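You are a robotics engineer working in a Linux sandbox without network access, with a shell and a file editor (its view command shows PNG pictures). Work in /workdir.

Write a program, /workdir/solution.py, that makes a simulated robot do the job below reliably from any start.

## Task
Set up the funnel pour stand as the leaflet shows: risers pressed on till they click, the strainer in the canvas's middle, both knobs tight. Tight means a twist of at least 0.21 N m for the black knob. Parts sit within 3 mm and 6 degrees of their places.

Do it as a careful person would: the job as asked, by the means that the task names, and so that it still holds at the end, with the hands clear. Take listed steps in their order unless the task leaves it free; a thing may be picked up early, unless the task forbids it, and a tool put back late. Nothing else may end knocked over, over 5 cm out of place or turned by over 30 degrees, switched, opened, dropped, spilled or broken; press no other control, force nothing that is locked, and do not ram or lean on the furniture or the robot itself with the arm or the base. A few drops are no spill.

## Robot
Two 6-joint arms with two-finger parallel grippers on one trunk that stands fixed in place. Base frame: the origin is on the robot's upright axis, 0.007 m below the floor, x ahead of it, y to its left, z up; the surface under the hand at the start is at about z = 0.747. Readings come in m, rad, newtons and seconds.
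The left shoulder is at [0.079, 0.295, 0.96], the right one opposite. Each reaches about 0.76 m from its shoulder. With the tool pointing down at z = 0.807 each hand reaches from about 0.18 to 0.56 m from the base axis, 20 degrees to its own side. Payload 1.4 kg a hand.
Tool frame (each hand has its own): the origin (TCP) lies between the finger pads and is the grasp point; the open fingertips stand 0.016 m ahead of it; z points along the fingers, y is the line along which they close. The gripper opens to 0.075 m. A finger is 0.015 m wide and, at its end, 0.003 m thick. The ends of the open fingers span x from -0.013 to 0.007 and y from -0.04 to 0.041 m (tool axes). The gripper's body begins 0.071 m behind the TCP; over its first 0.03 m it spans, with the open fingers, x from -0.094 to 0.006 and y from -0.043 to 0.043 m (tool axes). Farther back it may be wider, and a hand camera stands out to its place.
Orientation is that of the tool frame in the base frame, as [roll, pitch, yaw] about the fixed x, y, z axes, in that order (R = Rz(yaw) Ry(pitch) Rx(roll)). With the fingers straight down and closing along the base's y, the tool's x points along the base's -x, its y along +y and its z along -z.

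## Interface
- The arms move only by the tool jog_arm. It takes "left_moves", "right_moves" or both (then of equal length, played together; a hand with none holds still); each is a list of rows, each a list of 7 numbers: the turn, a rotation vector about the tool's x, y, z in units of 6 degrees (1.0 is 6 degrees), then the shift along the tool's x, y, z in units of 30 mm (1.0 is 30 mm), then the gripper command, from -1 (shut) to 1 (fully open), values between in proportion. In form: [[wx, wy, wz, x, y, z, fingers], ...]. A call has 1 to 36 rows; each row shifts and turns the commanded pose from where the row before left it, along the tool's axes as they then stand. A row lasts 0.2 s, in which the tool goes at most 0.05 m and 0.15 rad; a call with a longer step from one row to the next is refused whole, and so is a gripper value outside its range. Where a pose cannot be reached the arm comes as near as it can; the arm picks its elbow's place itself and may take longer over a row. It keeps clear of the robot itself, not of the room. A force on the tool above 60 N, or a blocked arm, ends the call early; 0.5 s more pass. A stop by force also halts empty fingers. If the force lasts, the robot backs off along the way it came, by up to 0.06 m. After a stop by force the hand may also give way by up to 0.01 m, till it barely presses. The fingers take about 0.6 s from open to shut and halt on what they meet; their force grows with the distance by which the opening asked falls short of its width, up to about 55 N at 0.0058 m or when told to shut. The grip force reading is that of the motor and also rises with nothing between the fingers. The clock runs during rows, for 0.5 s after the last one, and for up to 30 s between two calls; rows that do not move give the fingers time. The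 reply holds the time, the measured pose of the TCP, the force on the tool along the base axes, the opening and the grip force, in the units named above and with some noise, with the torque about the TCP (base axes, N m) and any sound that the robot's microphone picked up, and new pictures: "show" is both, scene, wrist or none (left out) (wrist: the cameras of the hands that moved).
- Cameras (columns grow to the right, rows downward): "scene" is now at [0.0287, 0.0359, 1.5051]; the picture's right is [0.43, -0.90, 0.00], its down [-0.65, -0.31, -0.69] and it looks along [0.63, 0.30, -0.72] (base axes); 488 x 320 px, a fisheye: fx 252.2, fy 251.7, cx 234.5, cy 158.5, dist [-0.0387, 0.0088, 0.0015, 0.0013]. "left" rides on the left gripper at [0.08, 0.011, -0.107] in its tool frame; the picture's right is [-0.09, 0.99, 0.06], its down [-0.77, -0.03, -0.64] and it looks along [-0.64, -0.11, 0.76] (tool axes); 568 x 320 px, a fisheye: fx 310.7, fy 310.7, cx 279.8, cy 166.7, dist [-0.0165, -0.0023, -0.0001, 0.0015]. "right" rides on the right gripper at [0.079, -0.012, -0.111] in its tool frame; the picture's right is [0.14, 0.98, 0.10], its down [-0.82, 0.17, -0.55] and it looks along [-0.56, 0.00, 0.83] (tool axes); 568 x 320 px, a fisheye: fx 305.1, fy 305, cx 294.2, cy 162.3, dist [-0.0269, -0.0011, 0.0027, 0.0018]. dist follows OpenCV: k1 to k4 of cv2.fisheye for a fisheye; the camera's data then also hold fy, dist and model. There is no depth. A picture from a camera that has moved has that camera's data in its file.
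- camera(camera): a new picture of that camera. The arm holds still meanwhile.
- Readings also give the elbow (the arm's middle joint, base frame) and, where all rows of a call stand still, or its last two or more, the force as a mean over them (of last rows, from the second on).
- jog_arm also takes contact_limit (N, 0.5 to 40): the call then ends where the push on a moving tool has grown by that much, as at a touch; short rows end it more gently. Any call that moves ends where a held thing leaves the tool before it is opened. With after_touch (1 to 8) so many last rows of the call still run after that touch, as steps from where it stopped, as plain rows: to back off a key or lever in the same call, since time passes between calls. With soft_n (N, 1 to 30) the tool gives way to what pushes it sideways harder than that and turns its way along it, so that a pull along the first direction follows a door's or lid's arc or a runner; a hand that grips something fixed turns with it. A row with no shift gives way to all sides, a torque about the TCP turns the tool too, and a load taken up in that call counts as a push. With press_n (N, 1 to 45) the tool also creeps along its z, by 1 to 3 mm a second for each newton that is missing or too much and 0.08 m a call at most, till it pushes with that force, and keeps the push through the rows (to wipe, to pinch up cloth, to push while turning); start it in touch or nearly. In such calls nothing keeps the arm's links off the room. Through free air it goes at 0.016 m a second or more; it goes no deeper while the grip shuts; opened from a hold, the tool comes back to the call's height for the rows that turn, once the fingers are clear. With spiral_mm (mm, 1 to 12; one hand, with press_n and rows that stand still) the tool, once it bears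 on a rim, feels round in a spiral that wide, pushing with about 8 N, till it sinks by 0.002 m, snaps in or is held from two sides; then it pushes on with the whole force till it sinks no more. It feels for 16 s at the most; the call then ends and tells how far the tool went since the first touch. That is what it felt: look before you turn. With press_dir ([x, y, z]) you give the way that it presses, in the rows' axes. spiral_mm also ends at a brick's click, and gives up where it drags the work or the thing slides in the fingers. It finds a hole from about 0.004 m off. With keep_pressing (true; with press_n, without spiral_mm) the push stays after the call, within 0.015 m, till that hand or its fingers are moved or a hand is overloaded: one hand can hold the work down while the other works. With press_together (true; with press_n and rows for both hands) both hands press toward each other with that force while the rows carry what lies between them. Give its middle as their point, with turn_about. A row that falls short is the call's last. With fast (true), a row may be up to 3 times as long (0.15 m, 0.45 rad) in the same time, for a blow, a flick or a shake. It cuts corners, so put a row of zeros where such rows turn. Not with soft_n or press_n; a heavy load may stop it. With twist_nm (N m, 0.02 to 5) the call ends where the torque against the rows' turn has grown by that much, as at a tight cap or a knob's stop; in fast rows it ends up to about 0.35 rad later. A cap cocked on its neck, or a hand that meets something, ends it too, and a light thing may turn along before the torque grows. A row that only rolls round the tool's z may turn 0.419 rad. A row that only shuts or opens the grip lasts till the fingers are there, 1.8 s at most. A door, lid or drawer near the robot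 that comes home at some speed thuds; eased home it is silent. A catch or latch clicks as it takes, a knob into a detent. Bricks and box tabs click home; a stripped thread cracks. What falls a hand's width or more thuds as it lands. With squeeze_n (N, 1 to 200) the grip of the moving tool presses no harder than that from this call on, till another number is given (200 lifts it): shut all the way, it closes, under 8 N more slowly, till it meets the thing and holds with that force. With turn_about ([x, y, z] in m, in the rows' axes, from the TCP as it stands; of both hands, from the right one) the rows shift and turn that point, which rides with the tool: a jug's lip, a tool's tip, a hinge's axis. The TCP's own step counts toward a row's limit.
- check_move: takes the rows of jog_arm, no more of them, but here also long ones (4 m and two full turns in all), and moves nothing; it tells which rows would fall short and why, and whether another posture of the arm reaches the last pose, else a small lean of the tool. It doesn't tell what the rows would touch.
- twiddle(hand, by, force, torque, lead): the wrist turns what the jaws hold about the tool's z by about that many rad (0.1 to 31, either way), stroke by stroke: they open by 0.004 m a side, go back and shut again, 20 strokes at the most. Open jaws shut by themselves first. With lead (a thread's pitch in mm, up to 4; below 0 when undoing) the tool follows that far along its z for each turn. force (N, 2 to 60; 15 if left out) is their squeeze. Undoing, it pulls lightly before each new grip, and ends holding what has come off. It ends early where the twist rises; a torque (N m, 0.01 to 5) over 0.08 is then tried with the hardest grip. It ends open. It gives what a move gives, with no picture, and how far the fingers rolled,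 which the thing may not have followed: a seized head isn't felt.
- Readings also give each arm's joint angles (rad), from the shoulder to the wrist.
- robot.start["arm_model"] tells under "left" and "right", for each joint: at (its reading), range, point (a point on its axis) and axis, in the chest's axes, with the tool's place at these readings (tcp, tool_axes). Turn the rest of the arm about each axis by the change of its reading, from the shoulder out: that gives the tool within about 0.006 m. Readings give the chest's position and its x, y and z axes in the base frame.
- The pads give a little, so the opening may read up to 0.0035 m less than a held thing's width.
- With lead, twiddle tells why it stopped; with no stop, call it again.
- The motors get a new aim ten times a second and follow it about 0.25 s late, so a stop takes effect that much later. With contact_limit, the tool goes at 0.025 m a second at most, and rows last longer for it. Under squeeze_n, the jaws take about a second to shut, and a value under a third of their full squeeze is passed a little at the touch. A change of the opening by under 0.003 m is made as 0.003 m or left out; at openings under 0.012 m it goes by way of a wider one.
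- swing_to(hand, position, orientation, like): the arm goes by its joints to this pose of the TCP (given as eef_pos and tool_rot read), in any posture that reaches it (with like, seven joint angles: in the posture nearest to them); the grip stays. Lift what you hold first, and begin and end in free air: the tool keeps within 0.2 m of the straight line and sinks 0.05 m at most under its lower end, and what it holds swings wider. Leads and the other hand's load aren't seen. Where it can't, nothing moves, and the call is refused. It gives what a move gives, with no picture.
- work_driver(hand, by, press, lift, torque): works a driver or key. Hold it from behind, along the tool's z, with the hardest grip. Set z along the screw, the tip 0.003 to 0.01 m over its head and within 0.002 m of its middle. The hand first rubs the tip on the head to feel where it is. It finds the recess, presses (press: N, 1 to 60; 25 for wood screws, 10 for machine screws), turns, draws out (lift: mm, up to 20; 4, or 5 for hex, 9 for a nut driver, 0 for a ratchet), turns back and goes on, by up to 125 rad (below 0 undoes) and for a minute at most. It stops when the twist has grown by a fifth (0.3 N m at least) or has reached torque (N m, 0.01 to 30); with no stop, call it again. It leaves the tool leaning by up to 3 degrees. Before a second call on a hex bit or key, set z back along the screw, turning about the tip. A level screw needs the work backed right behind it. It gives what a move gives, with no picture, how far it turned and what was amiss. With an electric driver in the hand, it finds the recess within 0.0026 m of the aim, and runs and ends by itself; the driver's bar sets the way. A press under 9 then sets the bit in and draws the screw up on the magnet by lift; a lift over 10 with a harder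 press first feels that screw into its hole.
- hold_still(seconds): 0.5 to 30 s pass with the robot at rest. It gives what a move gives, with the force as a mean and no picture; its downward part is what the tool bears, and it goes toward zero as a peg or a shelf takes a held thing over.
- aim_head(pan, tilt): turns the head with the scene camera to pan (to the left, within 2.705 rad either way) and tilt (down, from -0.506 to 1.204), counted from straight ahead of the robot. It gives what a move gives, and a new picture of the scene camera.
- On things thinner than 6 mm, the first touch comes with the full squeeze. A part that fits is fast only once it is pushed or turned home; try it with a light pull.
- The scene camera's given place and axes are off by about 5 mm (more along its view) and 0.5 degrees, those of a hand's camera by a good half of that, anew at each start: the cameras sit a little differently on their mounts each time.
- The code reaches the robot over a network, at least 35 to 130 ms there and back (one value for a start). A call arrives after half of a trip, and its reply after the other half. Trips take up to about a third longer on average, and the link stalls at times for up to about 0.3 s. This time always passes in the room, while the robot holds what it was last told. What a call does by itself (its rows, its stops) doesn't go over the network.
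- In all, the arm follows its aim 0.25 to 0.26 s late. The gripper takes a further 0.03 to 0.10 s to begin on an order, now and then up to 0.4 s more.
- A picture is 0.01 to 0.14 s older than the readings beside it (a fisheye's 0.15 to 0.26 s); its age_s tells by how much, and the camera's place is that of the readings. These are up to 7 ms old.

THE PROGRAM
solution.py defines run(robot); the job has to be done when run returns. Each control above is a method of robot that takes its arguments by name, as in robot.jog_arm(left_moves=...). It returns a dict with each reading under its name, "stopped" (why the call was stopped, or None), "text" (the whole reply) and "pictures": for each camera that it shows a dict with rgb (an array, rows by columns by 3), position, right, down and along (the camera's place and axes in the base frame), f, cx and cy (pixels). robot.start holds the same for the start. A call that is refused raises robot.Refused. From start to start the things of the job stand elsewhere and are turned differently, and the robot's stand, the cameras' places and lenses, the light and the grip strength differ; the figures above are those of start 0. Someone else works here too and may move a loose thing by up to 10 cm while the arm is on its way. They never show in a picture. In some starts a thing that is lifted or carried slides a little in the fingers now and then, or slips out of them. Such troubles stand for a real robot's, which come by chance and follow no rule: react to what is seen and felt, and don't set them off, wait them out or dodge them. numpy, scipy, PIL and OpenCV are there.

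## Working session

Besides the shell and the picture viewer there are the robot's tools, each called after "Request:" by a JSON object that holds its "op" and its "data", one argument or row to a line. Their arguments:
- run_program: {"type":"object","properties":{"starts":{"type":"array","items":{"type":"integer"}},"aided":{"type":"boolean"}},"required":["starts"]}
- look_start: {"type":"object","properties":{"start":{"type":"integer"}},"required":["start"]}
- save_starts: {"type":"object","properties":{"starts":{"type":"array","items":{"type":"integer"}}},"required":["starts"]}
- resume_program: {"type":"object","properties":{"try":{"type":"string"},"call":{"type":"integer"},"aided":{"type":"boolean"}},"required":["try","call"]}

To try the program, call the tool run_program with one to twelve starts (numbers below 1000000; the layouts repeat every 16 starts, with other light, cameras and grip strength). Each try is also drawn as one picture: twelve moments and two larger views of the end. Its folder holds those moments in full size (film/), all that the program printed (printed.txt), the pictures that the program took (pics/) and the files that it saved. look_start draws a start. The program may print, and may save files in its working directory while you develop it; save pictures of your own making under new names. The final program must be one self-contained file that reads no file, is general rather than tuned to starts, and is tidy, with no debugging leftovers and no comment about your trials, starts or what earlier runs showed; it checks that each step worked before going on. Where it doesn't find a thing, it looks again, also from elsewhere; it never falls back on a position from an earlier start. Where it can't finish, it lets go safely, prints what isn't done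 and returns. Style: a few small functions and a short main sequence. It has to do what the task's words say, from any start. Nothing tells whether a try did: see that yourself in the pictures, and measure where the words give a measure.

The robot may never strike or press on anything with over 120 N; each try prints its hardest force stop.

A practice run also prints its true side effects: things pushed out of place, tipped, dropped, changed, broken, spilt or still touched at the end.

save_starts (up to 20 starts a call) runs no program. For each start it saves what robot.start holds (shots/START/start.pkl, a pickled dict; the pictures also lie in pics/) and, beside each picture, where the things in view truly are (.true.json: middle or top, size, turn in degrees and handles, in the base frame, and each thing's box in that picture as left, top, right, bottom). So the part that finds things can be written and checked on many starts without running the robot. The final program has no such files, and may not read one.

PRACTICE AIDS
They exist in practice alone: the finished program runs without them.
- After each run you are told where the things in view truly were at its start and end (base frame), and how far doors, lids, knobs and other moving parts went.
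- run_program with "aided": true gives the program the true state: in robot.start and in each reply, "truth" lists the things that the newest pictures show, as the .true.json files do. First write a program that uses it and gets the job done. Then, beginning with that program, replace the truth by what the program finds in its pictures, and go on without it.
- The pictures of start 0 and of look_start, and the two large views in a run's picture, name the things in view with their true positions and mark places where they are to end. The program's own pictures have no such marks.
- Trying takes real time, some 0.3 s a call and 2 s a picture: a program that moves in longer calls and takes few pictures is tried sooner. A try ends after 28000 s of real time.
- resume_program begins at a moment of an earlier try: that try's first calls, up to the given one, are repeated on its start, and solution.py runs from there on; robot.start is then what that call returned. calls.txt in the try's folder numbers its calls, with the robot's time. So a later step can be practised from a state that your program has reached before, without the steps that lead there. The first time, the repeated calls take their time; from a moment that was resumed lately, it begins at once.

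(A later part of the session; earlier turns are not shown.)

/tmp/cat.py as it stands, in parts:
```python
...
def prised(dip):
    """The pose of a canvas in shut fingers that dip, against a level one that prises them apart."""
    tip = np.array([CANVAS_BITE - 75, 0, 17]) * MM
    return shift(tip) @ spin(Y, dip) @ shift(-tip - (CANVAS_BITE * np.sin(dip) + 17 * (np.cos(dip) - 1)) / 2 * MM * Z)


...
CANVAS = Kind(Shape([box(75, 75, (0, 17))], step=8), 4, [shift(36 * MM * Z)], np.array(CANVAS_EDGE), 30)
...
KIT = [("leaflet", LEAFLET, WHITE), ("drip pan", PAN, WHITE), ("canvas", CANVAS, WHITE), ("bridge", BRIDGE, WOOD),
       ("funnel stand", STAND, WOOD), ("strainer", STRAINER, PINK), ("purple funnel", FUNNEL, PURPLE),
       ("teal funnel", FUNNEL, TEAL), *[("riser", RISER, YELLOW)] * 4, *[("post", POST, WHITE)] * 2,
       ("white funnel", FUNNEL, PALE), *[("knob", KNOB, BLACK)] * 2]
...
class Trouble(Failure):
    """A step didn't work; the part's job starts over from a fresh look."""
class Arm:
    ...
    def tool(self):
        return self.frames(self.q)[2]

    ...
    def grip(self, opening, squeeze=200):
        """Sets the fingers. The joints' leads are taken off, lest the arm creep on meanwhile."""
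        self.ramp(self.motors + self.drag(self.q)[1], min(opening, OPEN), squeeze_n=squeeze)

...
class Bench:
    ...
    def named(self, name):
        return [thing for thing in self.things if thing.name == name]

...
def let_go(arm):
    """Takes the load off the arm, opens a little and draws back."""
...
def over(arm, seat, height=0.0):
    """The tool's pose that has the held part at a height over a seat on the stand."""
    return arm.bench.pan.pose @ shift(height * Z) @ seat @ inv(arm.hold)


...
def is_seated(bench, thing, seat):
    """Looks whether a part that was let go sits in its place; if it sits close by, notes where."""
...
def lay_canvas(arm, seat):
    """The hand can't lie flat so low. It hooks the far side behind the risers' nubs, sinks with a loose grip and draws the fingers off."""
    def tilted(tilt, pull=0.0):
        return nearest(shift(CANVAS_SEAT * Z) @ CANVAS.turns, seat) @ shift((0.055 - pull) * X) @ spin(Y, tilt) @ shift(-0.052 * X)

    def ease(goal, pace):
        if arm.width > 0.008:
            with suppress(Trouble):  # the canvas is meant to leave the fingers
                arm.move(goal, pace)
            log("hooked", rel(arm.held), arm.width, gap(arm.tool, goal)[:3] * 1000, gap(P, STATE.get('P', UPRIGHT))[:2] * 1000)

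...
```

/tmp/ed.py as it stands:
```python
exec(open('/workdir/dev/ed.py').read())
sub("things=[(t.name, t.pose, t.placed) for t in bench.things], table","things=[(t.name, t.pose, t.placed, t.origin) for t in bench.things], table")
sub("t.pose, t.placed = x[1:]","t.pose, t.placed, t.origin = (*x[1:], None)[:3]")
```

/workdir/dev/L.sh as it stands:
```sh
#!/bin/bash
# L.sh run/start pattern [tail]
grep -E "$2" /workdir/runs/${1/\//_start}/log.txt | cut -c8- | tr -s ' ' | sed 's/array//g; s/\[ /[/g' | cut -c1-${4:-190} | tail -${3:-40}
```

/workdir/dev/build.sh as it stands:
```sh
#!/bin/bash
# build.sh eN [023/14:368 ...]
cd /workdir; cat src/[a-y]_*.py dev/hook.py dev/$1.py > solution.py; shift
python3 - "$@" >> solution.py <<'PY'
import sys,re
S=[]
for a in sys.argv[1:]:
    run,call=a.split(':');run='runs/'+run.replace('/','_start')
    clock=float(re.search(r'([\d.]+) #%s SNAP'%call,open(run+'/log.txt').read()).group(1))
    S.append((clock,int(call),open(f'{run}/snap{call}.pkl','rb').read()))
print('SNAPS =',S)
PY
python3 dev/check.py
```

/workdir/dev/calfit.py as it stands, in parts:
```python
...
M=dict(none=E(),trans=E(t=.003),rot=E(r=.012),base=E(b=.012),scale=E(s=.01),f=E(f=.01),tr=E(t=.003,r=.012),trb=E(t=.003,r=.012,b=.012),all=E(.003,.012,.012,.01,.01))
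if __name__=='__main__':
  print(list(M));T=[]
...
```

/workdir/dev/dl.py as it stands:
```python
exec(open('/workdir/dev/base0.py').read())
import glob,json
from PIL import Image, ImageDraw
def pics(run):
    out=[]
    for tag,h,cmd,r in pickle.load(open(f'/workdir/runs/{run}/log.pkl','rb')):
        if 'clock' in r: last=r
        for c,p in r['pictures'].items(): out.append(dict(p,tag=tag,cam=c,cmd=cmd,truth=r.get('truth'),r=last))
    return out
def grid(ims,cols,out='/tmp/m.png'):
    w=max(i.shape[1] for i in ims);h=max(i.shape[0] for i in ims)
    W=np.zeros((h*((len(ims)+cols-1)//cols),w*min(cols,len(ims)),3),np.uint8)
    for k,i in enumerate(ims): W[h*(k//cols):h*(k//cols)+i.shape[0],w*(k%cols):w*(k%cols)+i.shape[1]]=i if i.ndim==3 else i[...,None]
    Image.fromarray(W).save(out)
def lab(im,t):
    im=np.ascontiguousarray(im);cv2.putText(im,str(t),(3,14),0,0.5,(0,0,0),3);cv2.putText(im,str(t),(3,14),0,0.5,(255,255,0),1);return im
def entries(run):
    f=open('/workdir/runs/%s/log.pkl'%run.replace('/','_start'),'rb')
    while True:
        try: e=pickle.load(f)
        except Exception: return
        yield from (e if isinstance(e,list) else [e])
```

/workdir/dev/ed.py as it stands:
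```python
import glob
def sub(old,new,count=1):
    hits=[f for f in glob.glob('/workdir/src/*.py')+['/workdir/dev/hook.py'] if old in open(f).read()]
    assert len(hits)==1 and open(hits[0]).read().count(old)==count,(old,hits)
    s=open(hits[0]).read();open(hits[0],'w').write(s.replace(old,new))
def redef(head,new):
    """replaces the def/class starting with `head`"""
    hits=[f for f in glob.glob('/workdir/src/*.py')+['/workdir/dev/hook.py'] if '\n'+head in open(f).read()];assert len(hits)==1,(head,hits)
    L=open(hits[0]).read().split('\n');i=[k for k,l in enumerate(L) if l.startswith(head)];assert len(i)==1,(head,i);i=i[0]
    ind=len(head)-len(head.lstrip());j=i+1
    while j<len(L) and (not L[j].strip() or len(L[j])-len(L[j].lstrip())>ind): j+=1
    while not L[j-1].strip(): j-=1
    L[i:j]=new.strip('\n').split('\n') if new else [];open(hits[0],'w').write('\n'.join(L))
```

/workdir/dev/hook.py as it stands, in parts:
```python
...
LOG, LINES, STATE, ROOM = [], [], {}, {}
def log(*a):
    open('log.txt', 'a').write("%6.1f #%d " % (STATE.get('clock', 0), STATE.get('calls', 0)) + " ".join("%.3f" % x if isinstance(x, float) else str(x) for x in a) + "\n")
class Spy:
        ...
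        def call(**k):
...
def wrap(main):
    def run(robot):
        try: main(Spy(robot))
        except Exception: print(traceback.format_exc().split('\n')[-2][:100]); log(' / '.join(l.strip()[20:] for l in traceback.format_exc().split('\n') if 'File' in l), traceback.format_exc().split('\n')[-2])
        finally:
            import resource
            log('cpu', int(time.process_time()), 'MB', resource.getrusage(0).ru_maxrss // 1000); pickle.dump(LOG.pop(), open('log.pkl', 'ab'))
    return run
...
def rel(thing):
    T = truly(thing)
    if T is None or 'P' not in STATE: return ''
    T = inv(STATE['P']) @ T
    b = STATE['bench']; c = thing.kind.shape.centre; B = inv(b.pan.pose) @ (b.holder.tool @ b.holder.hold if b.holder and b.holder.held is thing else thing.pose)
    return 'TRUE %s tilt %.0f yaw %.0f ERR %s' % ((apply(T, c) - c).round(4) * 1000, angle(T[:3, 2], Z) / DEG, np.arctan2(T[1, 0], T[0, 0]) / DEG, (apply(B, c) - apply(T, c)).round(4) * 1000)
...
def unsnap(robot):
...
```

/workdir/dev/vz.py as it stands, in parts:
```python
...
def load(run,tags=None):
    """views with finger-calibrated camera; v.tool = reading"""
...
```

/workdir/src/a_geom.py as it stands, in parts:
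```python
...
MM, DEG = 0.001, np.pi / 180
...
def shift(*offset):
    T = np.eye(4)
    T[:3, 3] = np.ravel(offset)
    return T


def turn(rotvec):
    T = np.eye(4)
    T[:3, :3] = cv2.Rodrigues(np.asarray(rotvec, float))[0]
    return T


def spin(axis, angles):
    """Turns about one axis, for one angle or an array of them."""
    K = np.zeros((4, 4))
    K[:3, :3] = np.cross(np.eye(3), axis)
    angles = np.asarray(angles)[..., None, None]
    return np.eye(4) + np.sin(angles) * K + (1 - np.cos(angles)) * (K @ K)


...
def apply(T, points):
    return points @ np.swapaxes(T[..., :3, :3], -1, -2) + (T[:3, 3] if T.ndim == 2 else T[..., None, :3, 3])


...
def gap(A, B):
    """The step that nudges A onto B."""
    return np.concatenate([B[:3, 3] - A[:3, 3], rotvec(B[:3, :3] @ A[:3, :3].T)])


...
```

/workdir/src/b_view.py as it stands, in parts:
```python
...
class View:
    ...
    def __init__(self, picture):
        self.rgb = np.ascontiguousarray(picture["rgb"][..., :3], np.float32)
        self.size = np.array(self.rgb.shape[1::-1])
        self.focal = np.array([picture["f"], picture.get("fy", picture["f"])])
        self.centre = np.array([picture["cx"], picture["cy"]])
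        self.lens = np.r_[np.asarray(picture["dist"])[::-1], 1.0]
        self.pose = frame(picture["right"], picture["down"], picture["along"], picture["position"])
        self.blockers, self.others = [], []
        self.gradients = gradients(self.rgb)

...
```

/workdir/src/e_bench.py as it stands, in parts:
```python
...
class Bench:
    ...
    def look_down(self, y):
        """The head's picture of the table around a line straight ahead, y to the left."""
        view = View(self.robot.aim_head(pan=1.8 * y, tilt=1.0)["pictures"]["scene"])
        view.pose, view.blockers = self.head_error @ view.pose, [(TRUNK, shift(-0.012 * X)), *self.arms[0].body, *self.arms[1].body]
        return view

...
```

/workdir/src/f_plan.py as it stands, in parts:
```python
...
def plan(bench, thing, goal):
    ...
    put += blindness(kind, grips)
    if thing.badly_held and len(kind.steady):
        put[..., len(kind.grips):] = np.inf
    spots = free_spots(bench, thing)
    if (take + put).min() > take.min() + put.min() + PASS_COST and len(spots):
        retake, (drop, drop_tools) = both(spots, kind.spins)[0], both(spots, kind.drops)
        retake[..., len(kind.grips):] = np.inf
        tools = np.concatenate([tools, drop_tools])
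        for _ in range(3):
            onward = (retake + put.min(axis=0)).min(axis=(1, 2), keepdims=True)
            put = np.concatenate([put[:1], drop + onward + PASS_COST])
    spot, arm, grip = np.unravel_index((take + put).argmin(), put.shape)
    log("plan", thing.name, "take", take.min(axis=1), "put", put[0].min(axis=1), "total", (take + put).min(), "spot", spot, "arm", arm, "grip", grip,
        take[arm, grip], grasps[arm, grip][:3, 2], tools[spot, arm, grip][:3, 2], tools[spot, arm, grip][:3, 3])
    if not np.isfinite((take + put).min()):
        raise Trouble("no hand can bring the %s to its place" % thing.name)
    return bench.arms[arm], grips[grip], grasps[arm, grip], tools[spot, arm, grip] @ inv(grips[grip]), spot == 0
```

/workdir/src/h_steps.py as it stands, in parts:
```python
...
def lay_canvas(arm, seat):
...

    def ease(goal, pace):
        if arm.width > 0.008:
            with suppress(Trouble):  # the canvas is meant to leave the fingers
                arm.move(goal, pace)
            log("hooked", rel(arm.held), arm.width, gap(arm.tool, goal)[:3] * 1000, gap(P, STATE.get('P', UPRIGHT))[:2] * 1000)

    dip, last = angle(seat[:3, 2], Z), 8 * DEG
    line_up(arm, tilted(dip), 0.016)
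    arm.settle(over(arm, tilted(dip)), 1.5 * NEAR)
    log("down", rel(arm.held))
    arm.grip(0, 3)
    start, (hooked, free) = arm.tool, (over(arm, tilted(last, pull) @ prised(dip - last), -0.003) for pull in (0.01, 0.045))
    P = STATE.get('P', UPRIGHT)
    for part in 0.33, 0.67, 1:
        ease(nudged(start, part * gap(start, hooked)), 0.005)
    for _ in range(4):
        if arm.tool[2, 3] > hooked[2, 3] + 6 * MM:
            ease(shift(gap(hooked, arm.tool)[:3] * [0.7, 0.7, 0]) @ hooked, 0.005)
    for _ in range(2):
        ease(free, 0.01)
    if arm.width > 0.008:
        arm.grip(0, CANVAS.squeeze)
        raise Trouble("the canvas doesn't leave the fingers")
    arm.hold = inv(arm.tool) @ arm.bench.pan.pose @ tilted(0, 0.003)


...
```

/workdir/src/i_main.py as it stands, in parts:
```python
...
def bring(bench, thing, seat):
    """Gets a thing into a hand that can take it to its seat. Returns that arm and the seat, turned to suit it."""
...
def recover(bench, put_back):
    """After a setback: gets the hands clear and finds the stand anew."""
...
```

```bash
cd /workdir && cat > /tmp/e3.py <<'E'
exec(open('/workdir/dev/ed.py').read())
sub('''    start, (hooked, free) = arm.tool, (over(arm, tilted(last, pull) @ prised(dip - last), -0.003) for pull in (0.01, 0.045))
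''','''    start, (hooked, drawn, free) = arm.tool, (over(arm, tilted(last, pull) @ prised(dip - last), -0.003) for pull in (0.01, 0.02, 0.05))
''')
sub('''    for _ in range(4):
        if arm.tool[2, 3] > hooked[2, 3] + 6 * MM:
            ease(shift(gap(hooked, arm.tool)[:3] * [0.7, 0.7, 0]) @ hooked, 0.005)
    for _ in range(2):
        ease(free, 0.01)
    if arm.width > 0.008:
        arm.grip(0, CANVAS.squeeze)
        raise Trouble("the canvas doesn't leave the fingers")
''','''    for _ in range(3):
        if arm.tool[2, 3] > hooked[2, 3] + 6 * MM:
            ease(hooked, 0.005, 3 * MM)
    ease(drawn, 0.005)
    ease(free, 0.005, 4 * MM)
''')
sub('''    def ease(goal, pace):
        if arm.width > 0.008:
            with suppress(Trouble):  # the canvas is meant to leave the fingers
''','''    def ease(goal, pace, wider=0.0):
        if arm.width > 0.008:
            with suppress(Trouble):  # the canvas is meant to leave the fingers
                if wider:
                    arm.grip(arm.width + wider, 3)
''')
E
python3 /tmp/e3.py; cat > dev/canv.py <<'E'
def run(robot):
    bench = unsnap(robot); thing, = bench.named('canvas'); seat = shift(0.0385 * Z)
    for trial in range(STATE.get('trials', 4)):
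        try:
            arm, turned = bring(bench, thing, seat)
            lay_canvas(arm, turned); let_go(arm)
            ok = is_seated(bench, thing, seat); log('RESULT', ok, rel(thing))
            thing.perched |= ok
        except Trouble as t:
            log('SETBACK', t); recover(bench, False)
run = wrap(run)
E
for r in 070/114 067/105 058/50 066/66 058/49 067/111; do dev/L.sh $r "SNAP holding canvas" 9 60 | head -1; done; dev/build.sh canv 070/114:559
```

```text
#559 SNAP holding canvas
#872 SNAP holding canvas
#618 SNAP holding canvas
#574 SNAP holding canvas
#652 SNAP holding canvas
#541 SNAP holding canvas
ok 1.5s
```

Request:
{"op": "resume_program", "data": {
  "try": "070_start114",
  "call": 559,
  "aided": true
}}

```text
start 114: the program ran to its end; ended at 1445 s after 190 calls; force stops 0; side effects: none; picture: runs/071_start114/film.png
truly, at the start (base frame, m): drip pan middle [0.591, 0.04, 0.766], turned 88.0 degrees; primed canvas middle [0.595, 0.316, 0.794], turned 83.0 degrees; pink strainer middle [0.535, -0.452, 0.762], turned 41.0 degrees; square post middle [0.399, 0.198, 0.759], turned 81.0 degrees; square post middle [0.538, 0.314, 0.759], turned 81.0 degrees; oak bridge middle [0.416, -0.071, 0.768], turned 76.0 degrees; purple funnel middle [0.41, -0.302, 0.782], turned 19.0 degrees; white funnel middle [0.723, -0.312, 0.782], turned -8.0 degrees; teal funnel middle [0.341, -0.282, 0.782], turned -96.0 degrees; yellow riser middle [0.504, -0.305, 0.764], turned 62.0 degrees; yellow riser middle [0.7, -0.214, 0.764], turned -128.0 degrees; yellow riser middle [0.499, -0.378, 0.764], turned -177.0 degrees; yellow riser middle [0.405, -0.43, 0.764], turned -156.0 degrees; black knob middle [0.518, -0.212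, 0.757], turned -149.0 degrees; black knob middle [0.325, -0.182, 0.757], turned -24.0 degrees; wooden trestle middle [0.43, -0.064, 0.756], turned -96.0 degrees
truly, at the end (base frame, m): drip pan middle [0.59, 0.041, 0.766], turned 88.0 degrees; primed canvas middle [0.59, 0.041, 0.796], turned 89.0 degrees; pink strainer middle [0.535, -0.452, 0.762], turned 41.0 degrees; square post middle [0.399, 0.198, 0.759], turned 81.0 degrees; square post middle [0.547, 0.312, 0.759], turned -13.0 degrees; oak bridge middle [0.416, -0.071, 0.768], turned 76.0 degrees; purple funnel middle [0.41, -0.302, 0.782], turned 19.0 degrees; white funnel middle [0.723, -0.312, 0.782], turned -8.0 degrees; teal funnel middle [0.341, -0.282, 0.782], turned -96.0 degrees; black knob middle [0.518, -0.212, 0.757], turned -149.0 degrees; black knob middle [0.325, -0.182, 0.757], turned -24.0 degrees; wooden trestle middle [0.43, -0.064, 0.756], turned -96.0 degrees; wooden rest middle [0.596, 0.303, 0.774], turned -96.0 degrees; leaflet middle [0.859, -0.042, 0.882], turned -97.0 degrees; funnel stand middle [0.587, -0.304, 0.767], turned -94.0 degrees
```

```bash
cd /workdir; dev/L.sh 071/114 "down TRUE|hooked|left the tool|SETBACK|RESULT" 70 150 | sed 's/ERR \[[^]]*\]//'
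```

```text
#577 down TRUE [-0.6 -12. 67.5] tilt 28 yaw -1 
#579 hooked TRUE [0.3 -10. 64.5] tilt 28 yaw -0  0.017 [-6.5 -0.6 -10.1] [0. 0.]
#580 hooked TRUE [1.2 -7. 62.5] tilt 24 yaw 0  0.017 [-11.9 -0.6 -19.1] [0. 0.]
#581 hooked TRUE [1.1 -3. 59.5] tilt 19 yaw -1  0.018 [-15. -2.4 -24.8] [-1. 1.]
#583 hooked TRUE [1.1 -3. 52.5] tilt 15 yaw -1  0.021 [-9.1 -0.2 -15.3] [-1. 1.]
#585 hooked TRUE [0. -1. 47.5] tilt 9 yaw -0  0.025 [-4.9 -0.6 -6.5] [-1. 1.]
#587 hooked TRUE [-0. -0. 46.5] tilt 8 yaw 0  0.028 [-4.5 -0.5 -5.7] [-1. 1.]
#588 hooked TRUE [-0. 1. 40.5] tilt 2 yaw -0  0.028 [-1.9 -1.7 1.8] [-1. 1.]
#590 hooked TRUE [0. -1. 38.5] tilt 0 yaw -0  0.032 [-4.3 -2.3 -3.6] [-1. 1.]
#598 RESULT True TRUE [0. -1. 38.5] tilt 0 yaw -0 
#629 down TRUE [-3.5 -15.1 64.5] tilt 31 yaw -0 
#631 hooked TRUE [-4.5 -15.2 62.5] tilt 28 yaw -0  0.017 [-7.9 0.8 -8.6] [0. 0.]
#632 hooked TRUE [-3.7 -8.1 59.5] tilt 23 yaw 0  0.018 [-7.3 -0.1 -15. ] [0. 0.]
#633 hooked TRUE [-3.9 -2.1 52.5] tilt 13 yaw 1  0.021 [-7.2 -0.2 -13.5] [0. 0.]
#635 hooked TRUE [-2.9 -3.1 46.5] tilt 9 yaw 3  0.024 [-3.7 0.6 -7.3] [0. 0.]
#637 hooked TRUE [-2.9 -3.1 45.5] tilt 7 yaw 3  0.027 [-3.5 0.8 -5.6] [0. 0.]
#638 hooked TRUE [-0. 0. 38.5] tilt 0 yaw 1  0.027 [1.7 -0. 0.2] [0. 0.]
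#640 hooked TRUE [-0. 0. 38.5] tilt 0 yaw 1  0.031 [-4. 1.7 -1. ] [0. 0.]
#648 RESULT True TRUE [-0. 0. 38.5] tilt 0 yaw 1 
#680 down TRUE [-1.4 -16.1 63.5] tilt 30 yaw 1 
#682 hooked TRUE [-2.5 -15.1 61.5] tilt 28 yaw -0  0.017 [-8.5 0.8 -10.5] [0. 0.]
#683 hooked TRUE [-2.8 -7.1 58.5] tilt 21 yaw -0  0.018 [-5.6 0.3 -13.5] [0. 0.]
#684 hooked TRUE [-2.9 -2.1 51.5] tilt 12 yaw 1  0.022 [-6. -0.3 -12.6] [0. 0.]
#686 hooked TRUE [-2.9 -3.1 46.5] tilt 8 yaw 2  0.026 [-4. 1. -8.] [0. 0.]
#688 hooked TRUE [-1.9 -3.1 44.5] tilt 7 yaw 2  0.029 [-2.8 0.6 -7. ] [0. 0.]
#690 hooked TRUE [-1.9 -3.1 43.5] tilt 6 yaw 2  0.032 [-3.1 -0. -6.8] [0. 0.]
#691 hooked TRUE [-1. 1. 38.5] tilt 0 yaw -0  0.032 [-1.2 2. 1.6] [0. 0.]
#693 hooked TRUE [-1. 1. 38.5] tilt 0 yaw -0  0.036 [-3.5 2.1 -0. ] [0. 0.]
#701 RESULT True TRUE [-1. 1. 38.5] tilt 0 yaw -0 
#728 down TRUE [-3.4 -16.1 63.5] tilt 30 yaw -0 
#730 hooked TRUE [-4.5 -15.2 61.5] tilt 28 yaw -0  0.017 [-8.5 0.7 -9.9] [0. 0.]
#731 hooked TRUE [-3.7 -8.1 59.5] tilt 22 yaw -0  0.018 [-7. -0.2 -15.5] [0. 0.]
#732 hooked TRUE [-2.9 -2.1 49.5] tilt 10 yaw 1  0.023 [-4.7 0.7 -8.5] [0. 0.]
#734 hooked TRUE [-2.9 -3.1 46.5] tilt 8 yaw 2  0.026 [-4.1 1.4 -8.7] [0. 0.]
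#736 hooked TRUE [-2.9 -3.1 44.5] tilt 7 yaw 2  0.029 [-4. 1.1 -7.4] [0. 0.]
#738 hooked TRUE [-2.9 -3.1 43.5] tilt 6 yaw 3  0.032 [-3.6 1.3 -6.8] [0. 0.]
#739 hooked TRUE [-0. 0. 38.5] tilt 0 yaw 1  0.032 [0.4 -1. 2.4] [0. 0.]
#741 hooked TRUE [-0. 0. 38.5] tilt 0 yaw 1  0.036 [-5.1 0.1 -1.1] [0. 0.]
#749 RESULT True TRUE [-0. 0. 38.5] tilt 0 yaw 1 
```

```bash
cd /workdir && cat > dev/pics.py <<'E'
"""pics.py run/start cols scale call...: the program's pictures by call number"""
import sys,glob,cv2,numpy as np,json
d='/workdir/runs/'+sys.argv[1].replace('/','_start')
calls=[int(l.split()[0]) for l in open(d+'/calls.txt') if l.split()[-1] in('camera','aim_head')]
P=sorted(glob.glob(d+'/pics/*.png'),key=lambda f:int(f.split('/')[-1].split('_')[0]))[3:]
assert len(P)==len(calls),(len(P),len(calls))
M=dict(zip(calls,P))
if __name__=='__main__':
    cols,sc=int(sys.argv[2]),float(sys.argv[3]);ims=[]
    for c in map(int,sys.argv[4:]):
        im=cv2.imread(M[c]);im=im if 'scene' in M[c] else im[::-1,::-1]
        im=cv2.resize(cv2.copyMakeBorder(im,0,0,0,568-im.shape[1],0),None,fx=sc,fy=sc,interpolation=cv2.INTER_AREA)
        cv2.putText(im,'%d %s'%(c,M[c].split('_')[-1][:-4]),(3,14),0,.5,(0,255,0),1);ims.append(im)
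        j=json.load(open(M[c][:-3]+'json'));print(c,j['position'],j['along'])
    ims+=[ims[0]*0]*(-len(ims)%cols)
    cv2.imwrite('/tmp/m.png',np.vstack([np.hstack(ims[i:i+cols]) for i in range(0,len(ims),cols)]))
E
python3 dev/pics.py 069/112 2 0.9 795 801 809 817; sed -n 808,817p runs/069_start112/calls.txt; dev/L.sh 070/112 "plan post|left the tool|gripped" 12 200
```

```text
795 [0.3878, 0.491, 1.004] [-0.443, -0.0118, -0.8964]
801 [0.2994, 0.3138, 0.8017] [-0.0686, 0.9903, -0.1203]
809 [0.2985, 0.3343, 0.8231] [-0.0687, 0.9907, -0.1177]
817 [0.0212, 0.0246, 1.4898] [0.508, 0.1863, -0.841]
808 1418.9 s jog_arm
809 1419.0 s camera
810 1421.8 s jog_arm
811 1422.6 s swing_to
812 1423.4 s swing_to
813 1424.4 s jog_arm
814 1426.2 s jog_arm
815 1429.6 s jog_arm
816 1430.4 s swing_to
817 1432.0 s aim_head
#704 gripped 0.019 0.019
#706 plan post take [inf 0.] put [4.5 0.1] total 8.022 spot 60 arm 1 grip 44 0.000 [-0. 0. -1.] [-0. 0. -1.] [0.4 0.5 0.8]
#723 plan post take [inf 0.] put [4.5 0.1] total 2.473 spot 0 arm 1 grip 142 1.769 [-0. 0.6 -0.8] [-0. -0.8 -0.6] [0.5 0.1 0.9]
#737 gripped 0.019 0.019
#739 plan post take [inf 0.] put [4.5 0.1] total 0.705 spot 0 arm 1 grip 142 0.000 [-0. 0.6 -0.8] [-0. -0.8 -0.6] [0.5 0.1 0.9]
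#835 plan post take [inf 0.] put [inf 0.] total 8.893 spot 73 arm 1 grip 163 0.004 [-0. -0. -1.] [-0. 0. -1.] [0.4 0.5 0.8]
#852 gripped 0.019 0.019
#854 plan post take [inf 0.] put [inf 0.] total 8.890 spot 73 arm 1 grip 163 0.000 [-0. 0. -1.] [-0. 0. -1.] [0.4 0.5 0.8]
#871 plan post take [inf 0.] put [inf 0.] total 3.316 spot 0 arm 1 grip 34 2.409 [0. 0.8 -0.6] [0. -0.6 -0.8] [0.5 0.3 0.8]
#885 gripped 0.019 0.019
#887 plan post take [inf 0.] put [inf 0.] total 0.906 spot 0 arm 1 grip 34 0.000 [0. 0.8 -0.6] [0. -0.6 -0.8] [0.5 0.3 0.8]
#948 gripped 0.036 0.035
```

View /tmp/m.png

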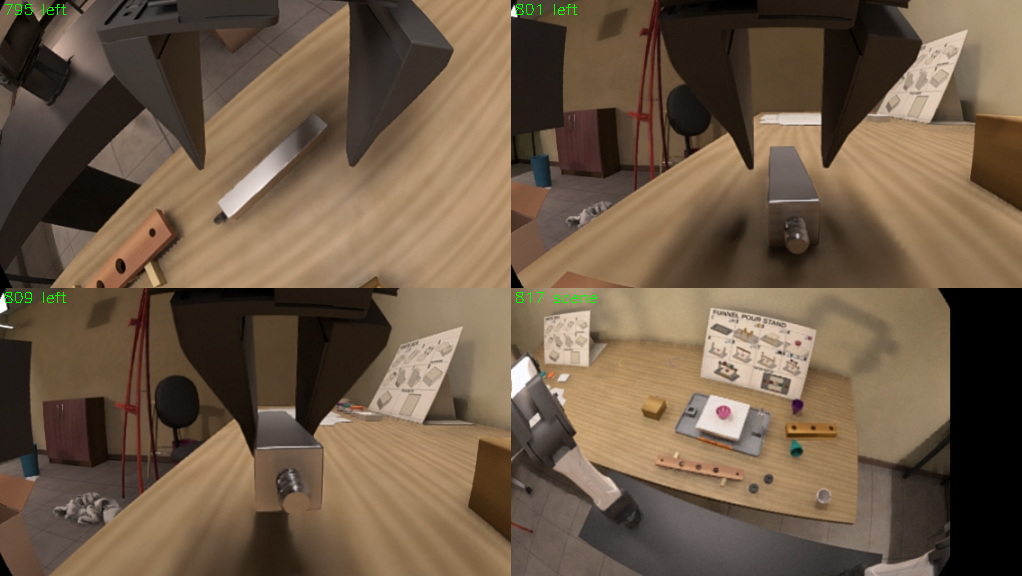

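```bash
cd /workdir && cat > dev/carry.py <<'E'
"""carry.py RUN: how far toward the robot (x) carried parts go, against the pick-up place and the nearest thing at the start"""
exec(open('/workdir/dev/vz.py').read())
import sys
for d in sorted(glob.glob('/workdir/runs/%s*'%sys.argv[1])):
    L=entries(d.split('/')[-1]);held={};prev=None;o=''
    for e in L:
        r=e['r']
        if 'things' in e:
            held[e['k']['camera']]=(e['held'],e['hold'])
            if 'x0' not in held and e['i']>60: held['x0']=min(apply(p,dict([k[:2] for k in KIT])[n].shape.centre)[0] for n,p in e['things'] if p is not None and n!='support')
        for h in 'left','right':
            rows=e['k'].get(h+'_moves')
            if rows and held.get(h,(None,))[0] and rows[0][6]==-1 and len(rows)>8 and prev[h+'_gripper_width']>.008:
                a,b,c=prev[h+'_tool_rot'];T=shift(prev[h+'_eef_pos'])@spin(Z,c)@spin(Y,b)@spin(X,a);P=[T[:3,3]]
                for w in rows: T=T@shift(np.array(w[3:6])*.03)@turn(np.array(w[:3])*6*DEG);P.append(T[:3,3])
                P=np.array(P);k=P[:,0].argmin();j=P[:,1].argmin()
                if P[k,0]<min(P[0,0],P[-1,0],held['x0'])-.01: o+=' #%d %s x%.0f z%.2f;'%(e['i'],held[h][0][:4],(P[k,0]-held['x0'])*1000,P[k,2])
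                if P[j,1]<min(P[0,1],P[-1,1],-.3)-.03: o+=' #%d %s y%.0f z%.2f;'%(e['i'],held[h][0][:4],(P[j,1]-P[0,1])*1000,P[j,2])
                if len(sys.argv)>2 and e['i']==int(sys.argv[2]): print(P.round(3))
        if 'left_eef_pos' in r: prev=r
    print(d[14:],o)
E
python3 dev/carry.py 070_start112 855; python3 dev/carry.py 067; awk '$2>240 && $2<470 && $4!="jog_arm" && $4!="swing_to"' runs/069_start121/calls.txt | tr '\n' ';' | sed 's/ s / /g'; echo;  awk '$2>1380 && $4!="jog_arm" && $4!="swing_to"' runs/069_start122/calls.txt | tr '\n' ';' | sed 's/ s / /g'
```

```text
[[0.285 0.517 0.806]
 [0.277 0.509 0.832]
 [0.268 0.499 0.865]
 [0.285 0.483 0.859]
 [0.313 0.463 0.863]
 [0.338 0.446 0.861]
 [0.348 0.453 0.828]
 [0.353 0.455 0.808]
 [0.355 0.457 0.798]
 [0.355 0.457 0.794]
 [0.355 0.457 0.794]]
070_start112  #205 rise y-151 z0.93; #320 rise x-17 z0.87; #612 stra x-28 z0.90; #645 stra x-13 z0.90; #855 post x-23 z0.86; #951 brid x-16 z0.89;
067_start100  #130 rise y-128 z0.89; #669 stra x-27 z0.93;
067_start101  #347 rise y-470 z0.90;
067_start102  #950 post x-80 z0.91; #1039 brid x-25 z0.84;
067_start103  #140 rise x-23 z0.92; #225 rise x-13 z0.91; #602 stra x-25 z0.88; #1093 knob x-33 z1.06;
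067_start104  #593 stra x-120 z0.92; #593 stra y-80 z0.92; #919 knob y-97 z0.86;
067_start105  #344 rise x-56 z0.91; #1099 post x-46 z0.96; #1133 post x-21 z1.01; #1259 brid x-38 z0.86; #1321 knob x-18 z0.94; #1880 purp x-22 z0.96;
067_start106  #962 post x-64 z0.90;
067_start107  #240 rise y-132 z0.87; #719 post y-148 z0.88; #789 post x-26 z0.88;
067_start108  #332 rise y-167 z0.89; #970 knob x-24 z0.87; #1777 teal x-15 z0.90;
067_start109  #511 rise x-19 z0.86;
067_start110  #452 rise y-230 z0.87; #699 stra y-148 z0.88;
067_start111  #110 rise y-36 z0.88; #723 post x-19 z0.98; #784 post x-29 z1.00;
108 253.4 camera;111 264.3 camera;126 284.4 camera;129 298.3 camera;132 301.3 camera;138 308.4 camera;141 322.5 camera;156 342.2 camera;161 356.3 camera;166 367.7 aim_head;169 373.7 camera;172 381.4 camera;175 389.0 camera;178 393.7 camera;181 399.8 camera;184 405.7 camera;187 411.3 camera;190 417.2 camera;193 422.6 camera;196 430.7 camera;199 437.2 camera;202 444.1 camera;207 458.5 camera;212 468.9 aim_head;
745 1382.1 camera;748 1389.5 camera;751 1392.4 camera;763 1408.4 camera;767 1419.9 camera;782 1445.4 camera;787 1464.0 camera;790 1467.0 camera;807 1490.1 camera;815 1508.3 aim_head;818 1512.9 camera;823 1522.0 aim_head;826 1526.5 camera;831 1535.5 aim_head;834 1540.1 camera;839 1549.2 aim_head;842 1553.8 camera;847 1562.8 aim_head;850 1567.4 camera;855 1576.4 aim_head;858 1581.0 camera;863 1590.1 aim_head;866 1594.7 camera;871 1603.8 aim_head;
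```

```bash
cd /workdir && python3 dev/pics.py 069/121 3 0.75 126 132 138 141 156 161 169 172 207 && cp /tmp/m.png /tmp/m1.png; python3 dev/pics.py 069/122 3 0.75 767 782 787 790 807 818; sed -n 790,815p runs/069_start122/calls.txt | tr '\n' ';'; dev/L.sh 070/121 "plan riser|SETBACK|refit|locate riser" 90 200 | sed -n 5,20p
```

```text
126 [0.4838, -0.1058, 0.9971] [-0.2192, 0.2669, -0.9385]
132 [0.3131, -0.1477, 0.807] [0.8285, 0.5323, -0.1738]
138 [0.3316, -0.139, 0.827] [0.8181, 0.5495, -0.1696]
141 [0.4475, -0.1233, 0.949] [0.0834, -0.0935, -0.9921]
156 [0.4321, -0.0712, 1.009] [0.1732, -0.3112, -0.9345]
161 [0.326, -0.072, 0.8422] [0.8569, -0.4623, -0.2281]
169 [0.4215, -0.0875, 1.0033] [0.2322, -0.2738, -0.9333]
172 [0.3378, -0.1332, 0.9775] [0.4659, 0.3394, -0.8171]
207 [0.3225, 0.0348, 0.8447] [0.7253, -0.649, -0.2296]
767 [0.3953, -0.0662, 0.8377] [0.3972, -0.8749, -0.2769]
782 [0.4168, -0.0999, 1.0714] [0.2748, -0.3886, -0.8795]
787 [0.4635, -0.1857, 0.9376] [-0.0434, -0.0873, -0.9952]
790 [0.4705, -0.1914, 0.9249] [-0.0287, -0.0947, -0.9951]
807 [0.4788, -0.2047, 0.9445] [-0.0274, -0.0864, -0.9959]
818 [0.2051, 0.3361, 0.9969] [0.4036, -0.1543, -0.9018]
790 1467.0 s camera;791 1468.4 s jog_arm;792 1469.8 s jog_arm;793 1471.2 s jog_arm;794 1472.6 s jog_arm;795 1474.0 s jog_arm;796 1475.4 s jog_arm;797 1476.8 s jog_arm;798 1478.2 s jog_arm;799 1479.7 s jog_arm;800 1481.0 s jog_arm;801 1482.5 s jog_arm;802 1484.0 s jog_arm;803 1485.5 s jog_arm;804 1486.8 s jog_arm;805 1488.0 s jog_arm;806 1490.0 s jog_arm;807 1490.1 s camera;808 1494.3 s jog_arm;809 1495.2 s swing_to;810 1495.9 s swing_to;811 1497.1 s jog_arm;812 1499.3 s jog_arm;813 1506.0 s jog_arm;814 1506.8 s swing_to;815 1508.3 s aim_head;#85 plan riser take [0. inf] put [17.2 16.4] total 31.100 spot 47 arm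 0 grip 38 0.000 [0. -0. -1.] [-0. -0. -1.] [0.4 -0.1 0.8]
#88 refit riser 0.054 [-18.9 14.6 1. -0.1 0.4 -6.5]
#88 SETBACK riser the riser isn't where it was seen
#96 locate riser 0.547 (([21.7, -73.8, 0. ]), ([-1., -0., -0.]))
#99 locate riser 0.574 (([1.2, -3.1, 0. ]), ([-1., -0., -0.]))
#99 plan riser take [0.3 inf] put [17.1 16.4] total 31.430 spot 46 arm 0 grip 28 0.349 [0.3 0. -1. ] [0.3 0. -1. ] [0.4 -0.1 0.8]
#102 refit riser 0.561 [1.4 0.1 -7.3 -0.3 0.2 -9.5]
#105 refit riser 0.535 [0.5 0.6 1.1 -0.4 -2.3 14.8]
#118 plan riser take [0. inf] put [17.1 16.4] total 31.078 spot 46 arm 0 grip 39 0.000 [0.3 0. -1. ] [0.3 -0. -1. ] [0.4 -0.1 0.8]
#136 locate riser 0.581 (([-1.1, 1.3, 3.8]), ([-1., -0., -0.]))
#136 plan riser take [0.2 0.4] put [17.1 16.4] total 25.937 spot 65 arm 0 grip 25 1.143 [0.6 0. -0.8] [-0.2 0.6 -0.8] [0.5 -0.1 0.8]
#139 refit riser 0.605 [1.7 0.8 -1.9 0.1 -2.8 -1.4]
#142 refit riser 0.565 [0.3 -0.2 0.3 -0.1 -2.6 -3.5]
#157 plan riser take [0. inf] put [17.1 16.4] total 24.614 spot 65 arm 0 grip 39 0.000 [0.6 -0. -0.8] [-0.2 0.6 -0.8] [0.5 -0.1 0.8]
#175 locate riser 0.552 (([5.1, -6.5, 3.7]), ([-0., 0., 1.]))
#175 plan riser take [0.2 0.6] put [17.1 16.4] total 16.966 spot 0 arm 1 grip 13 0.607 [0.2 -0.6 -0.8] [0.5 -0.3 -0.8] [0.6 0. 0.8]
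```

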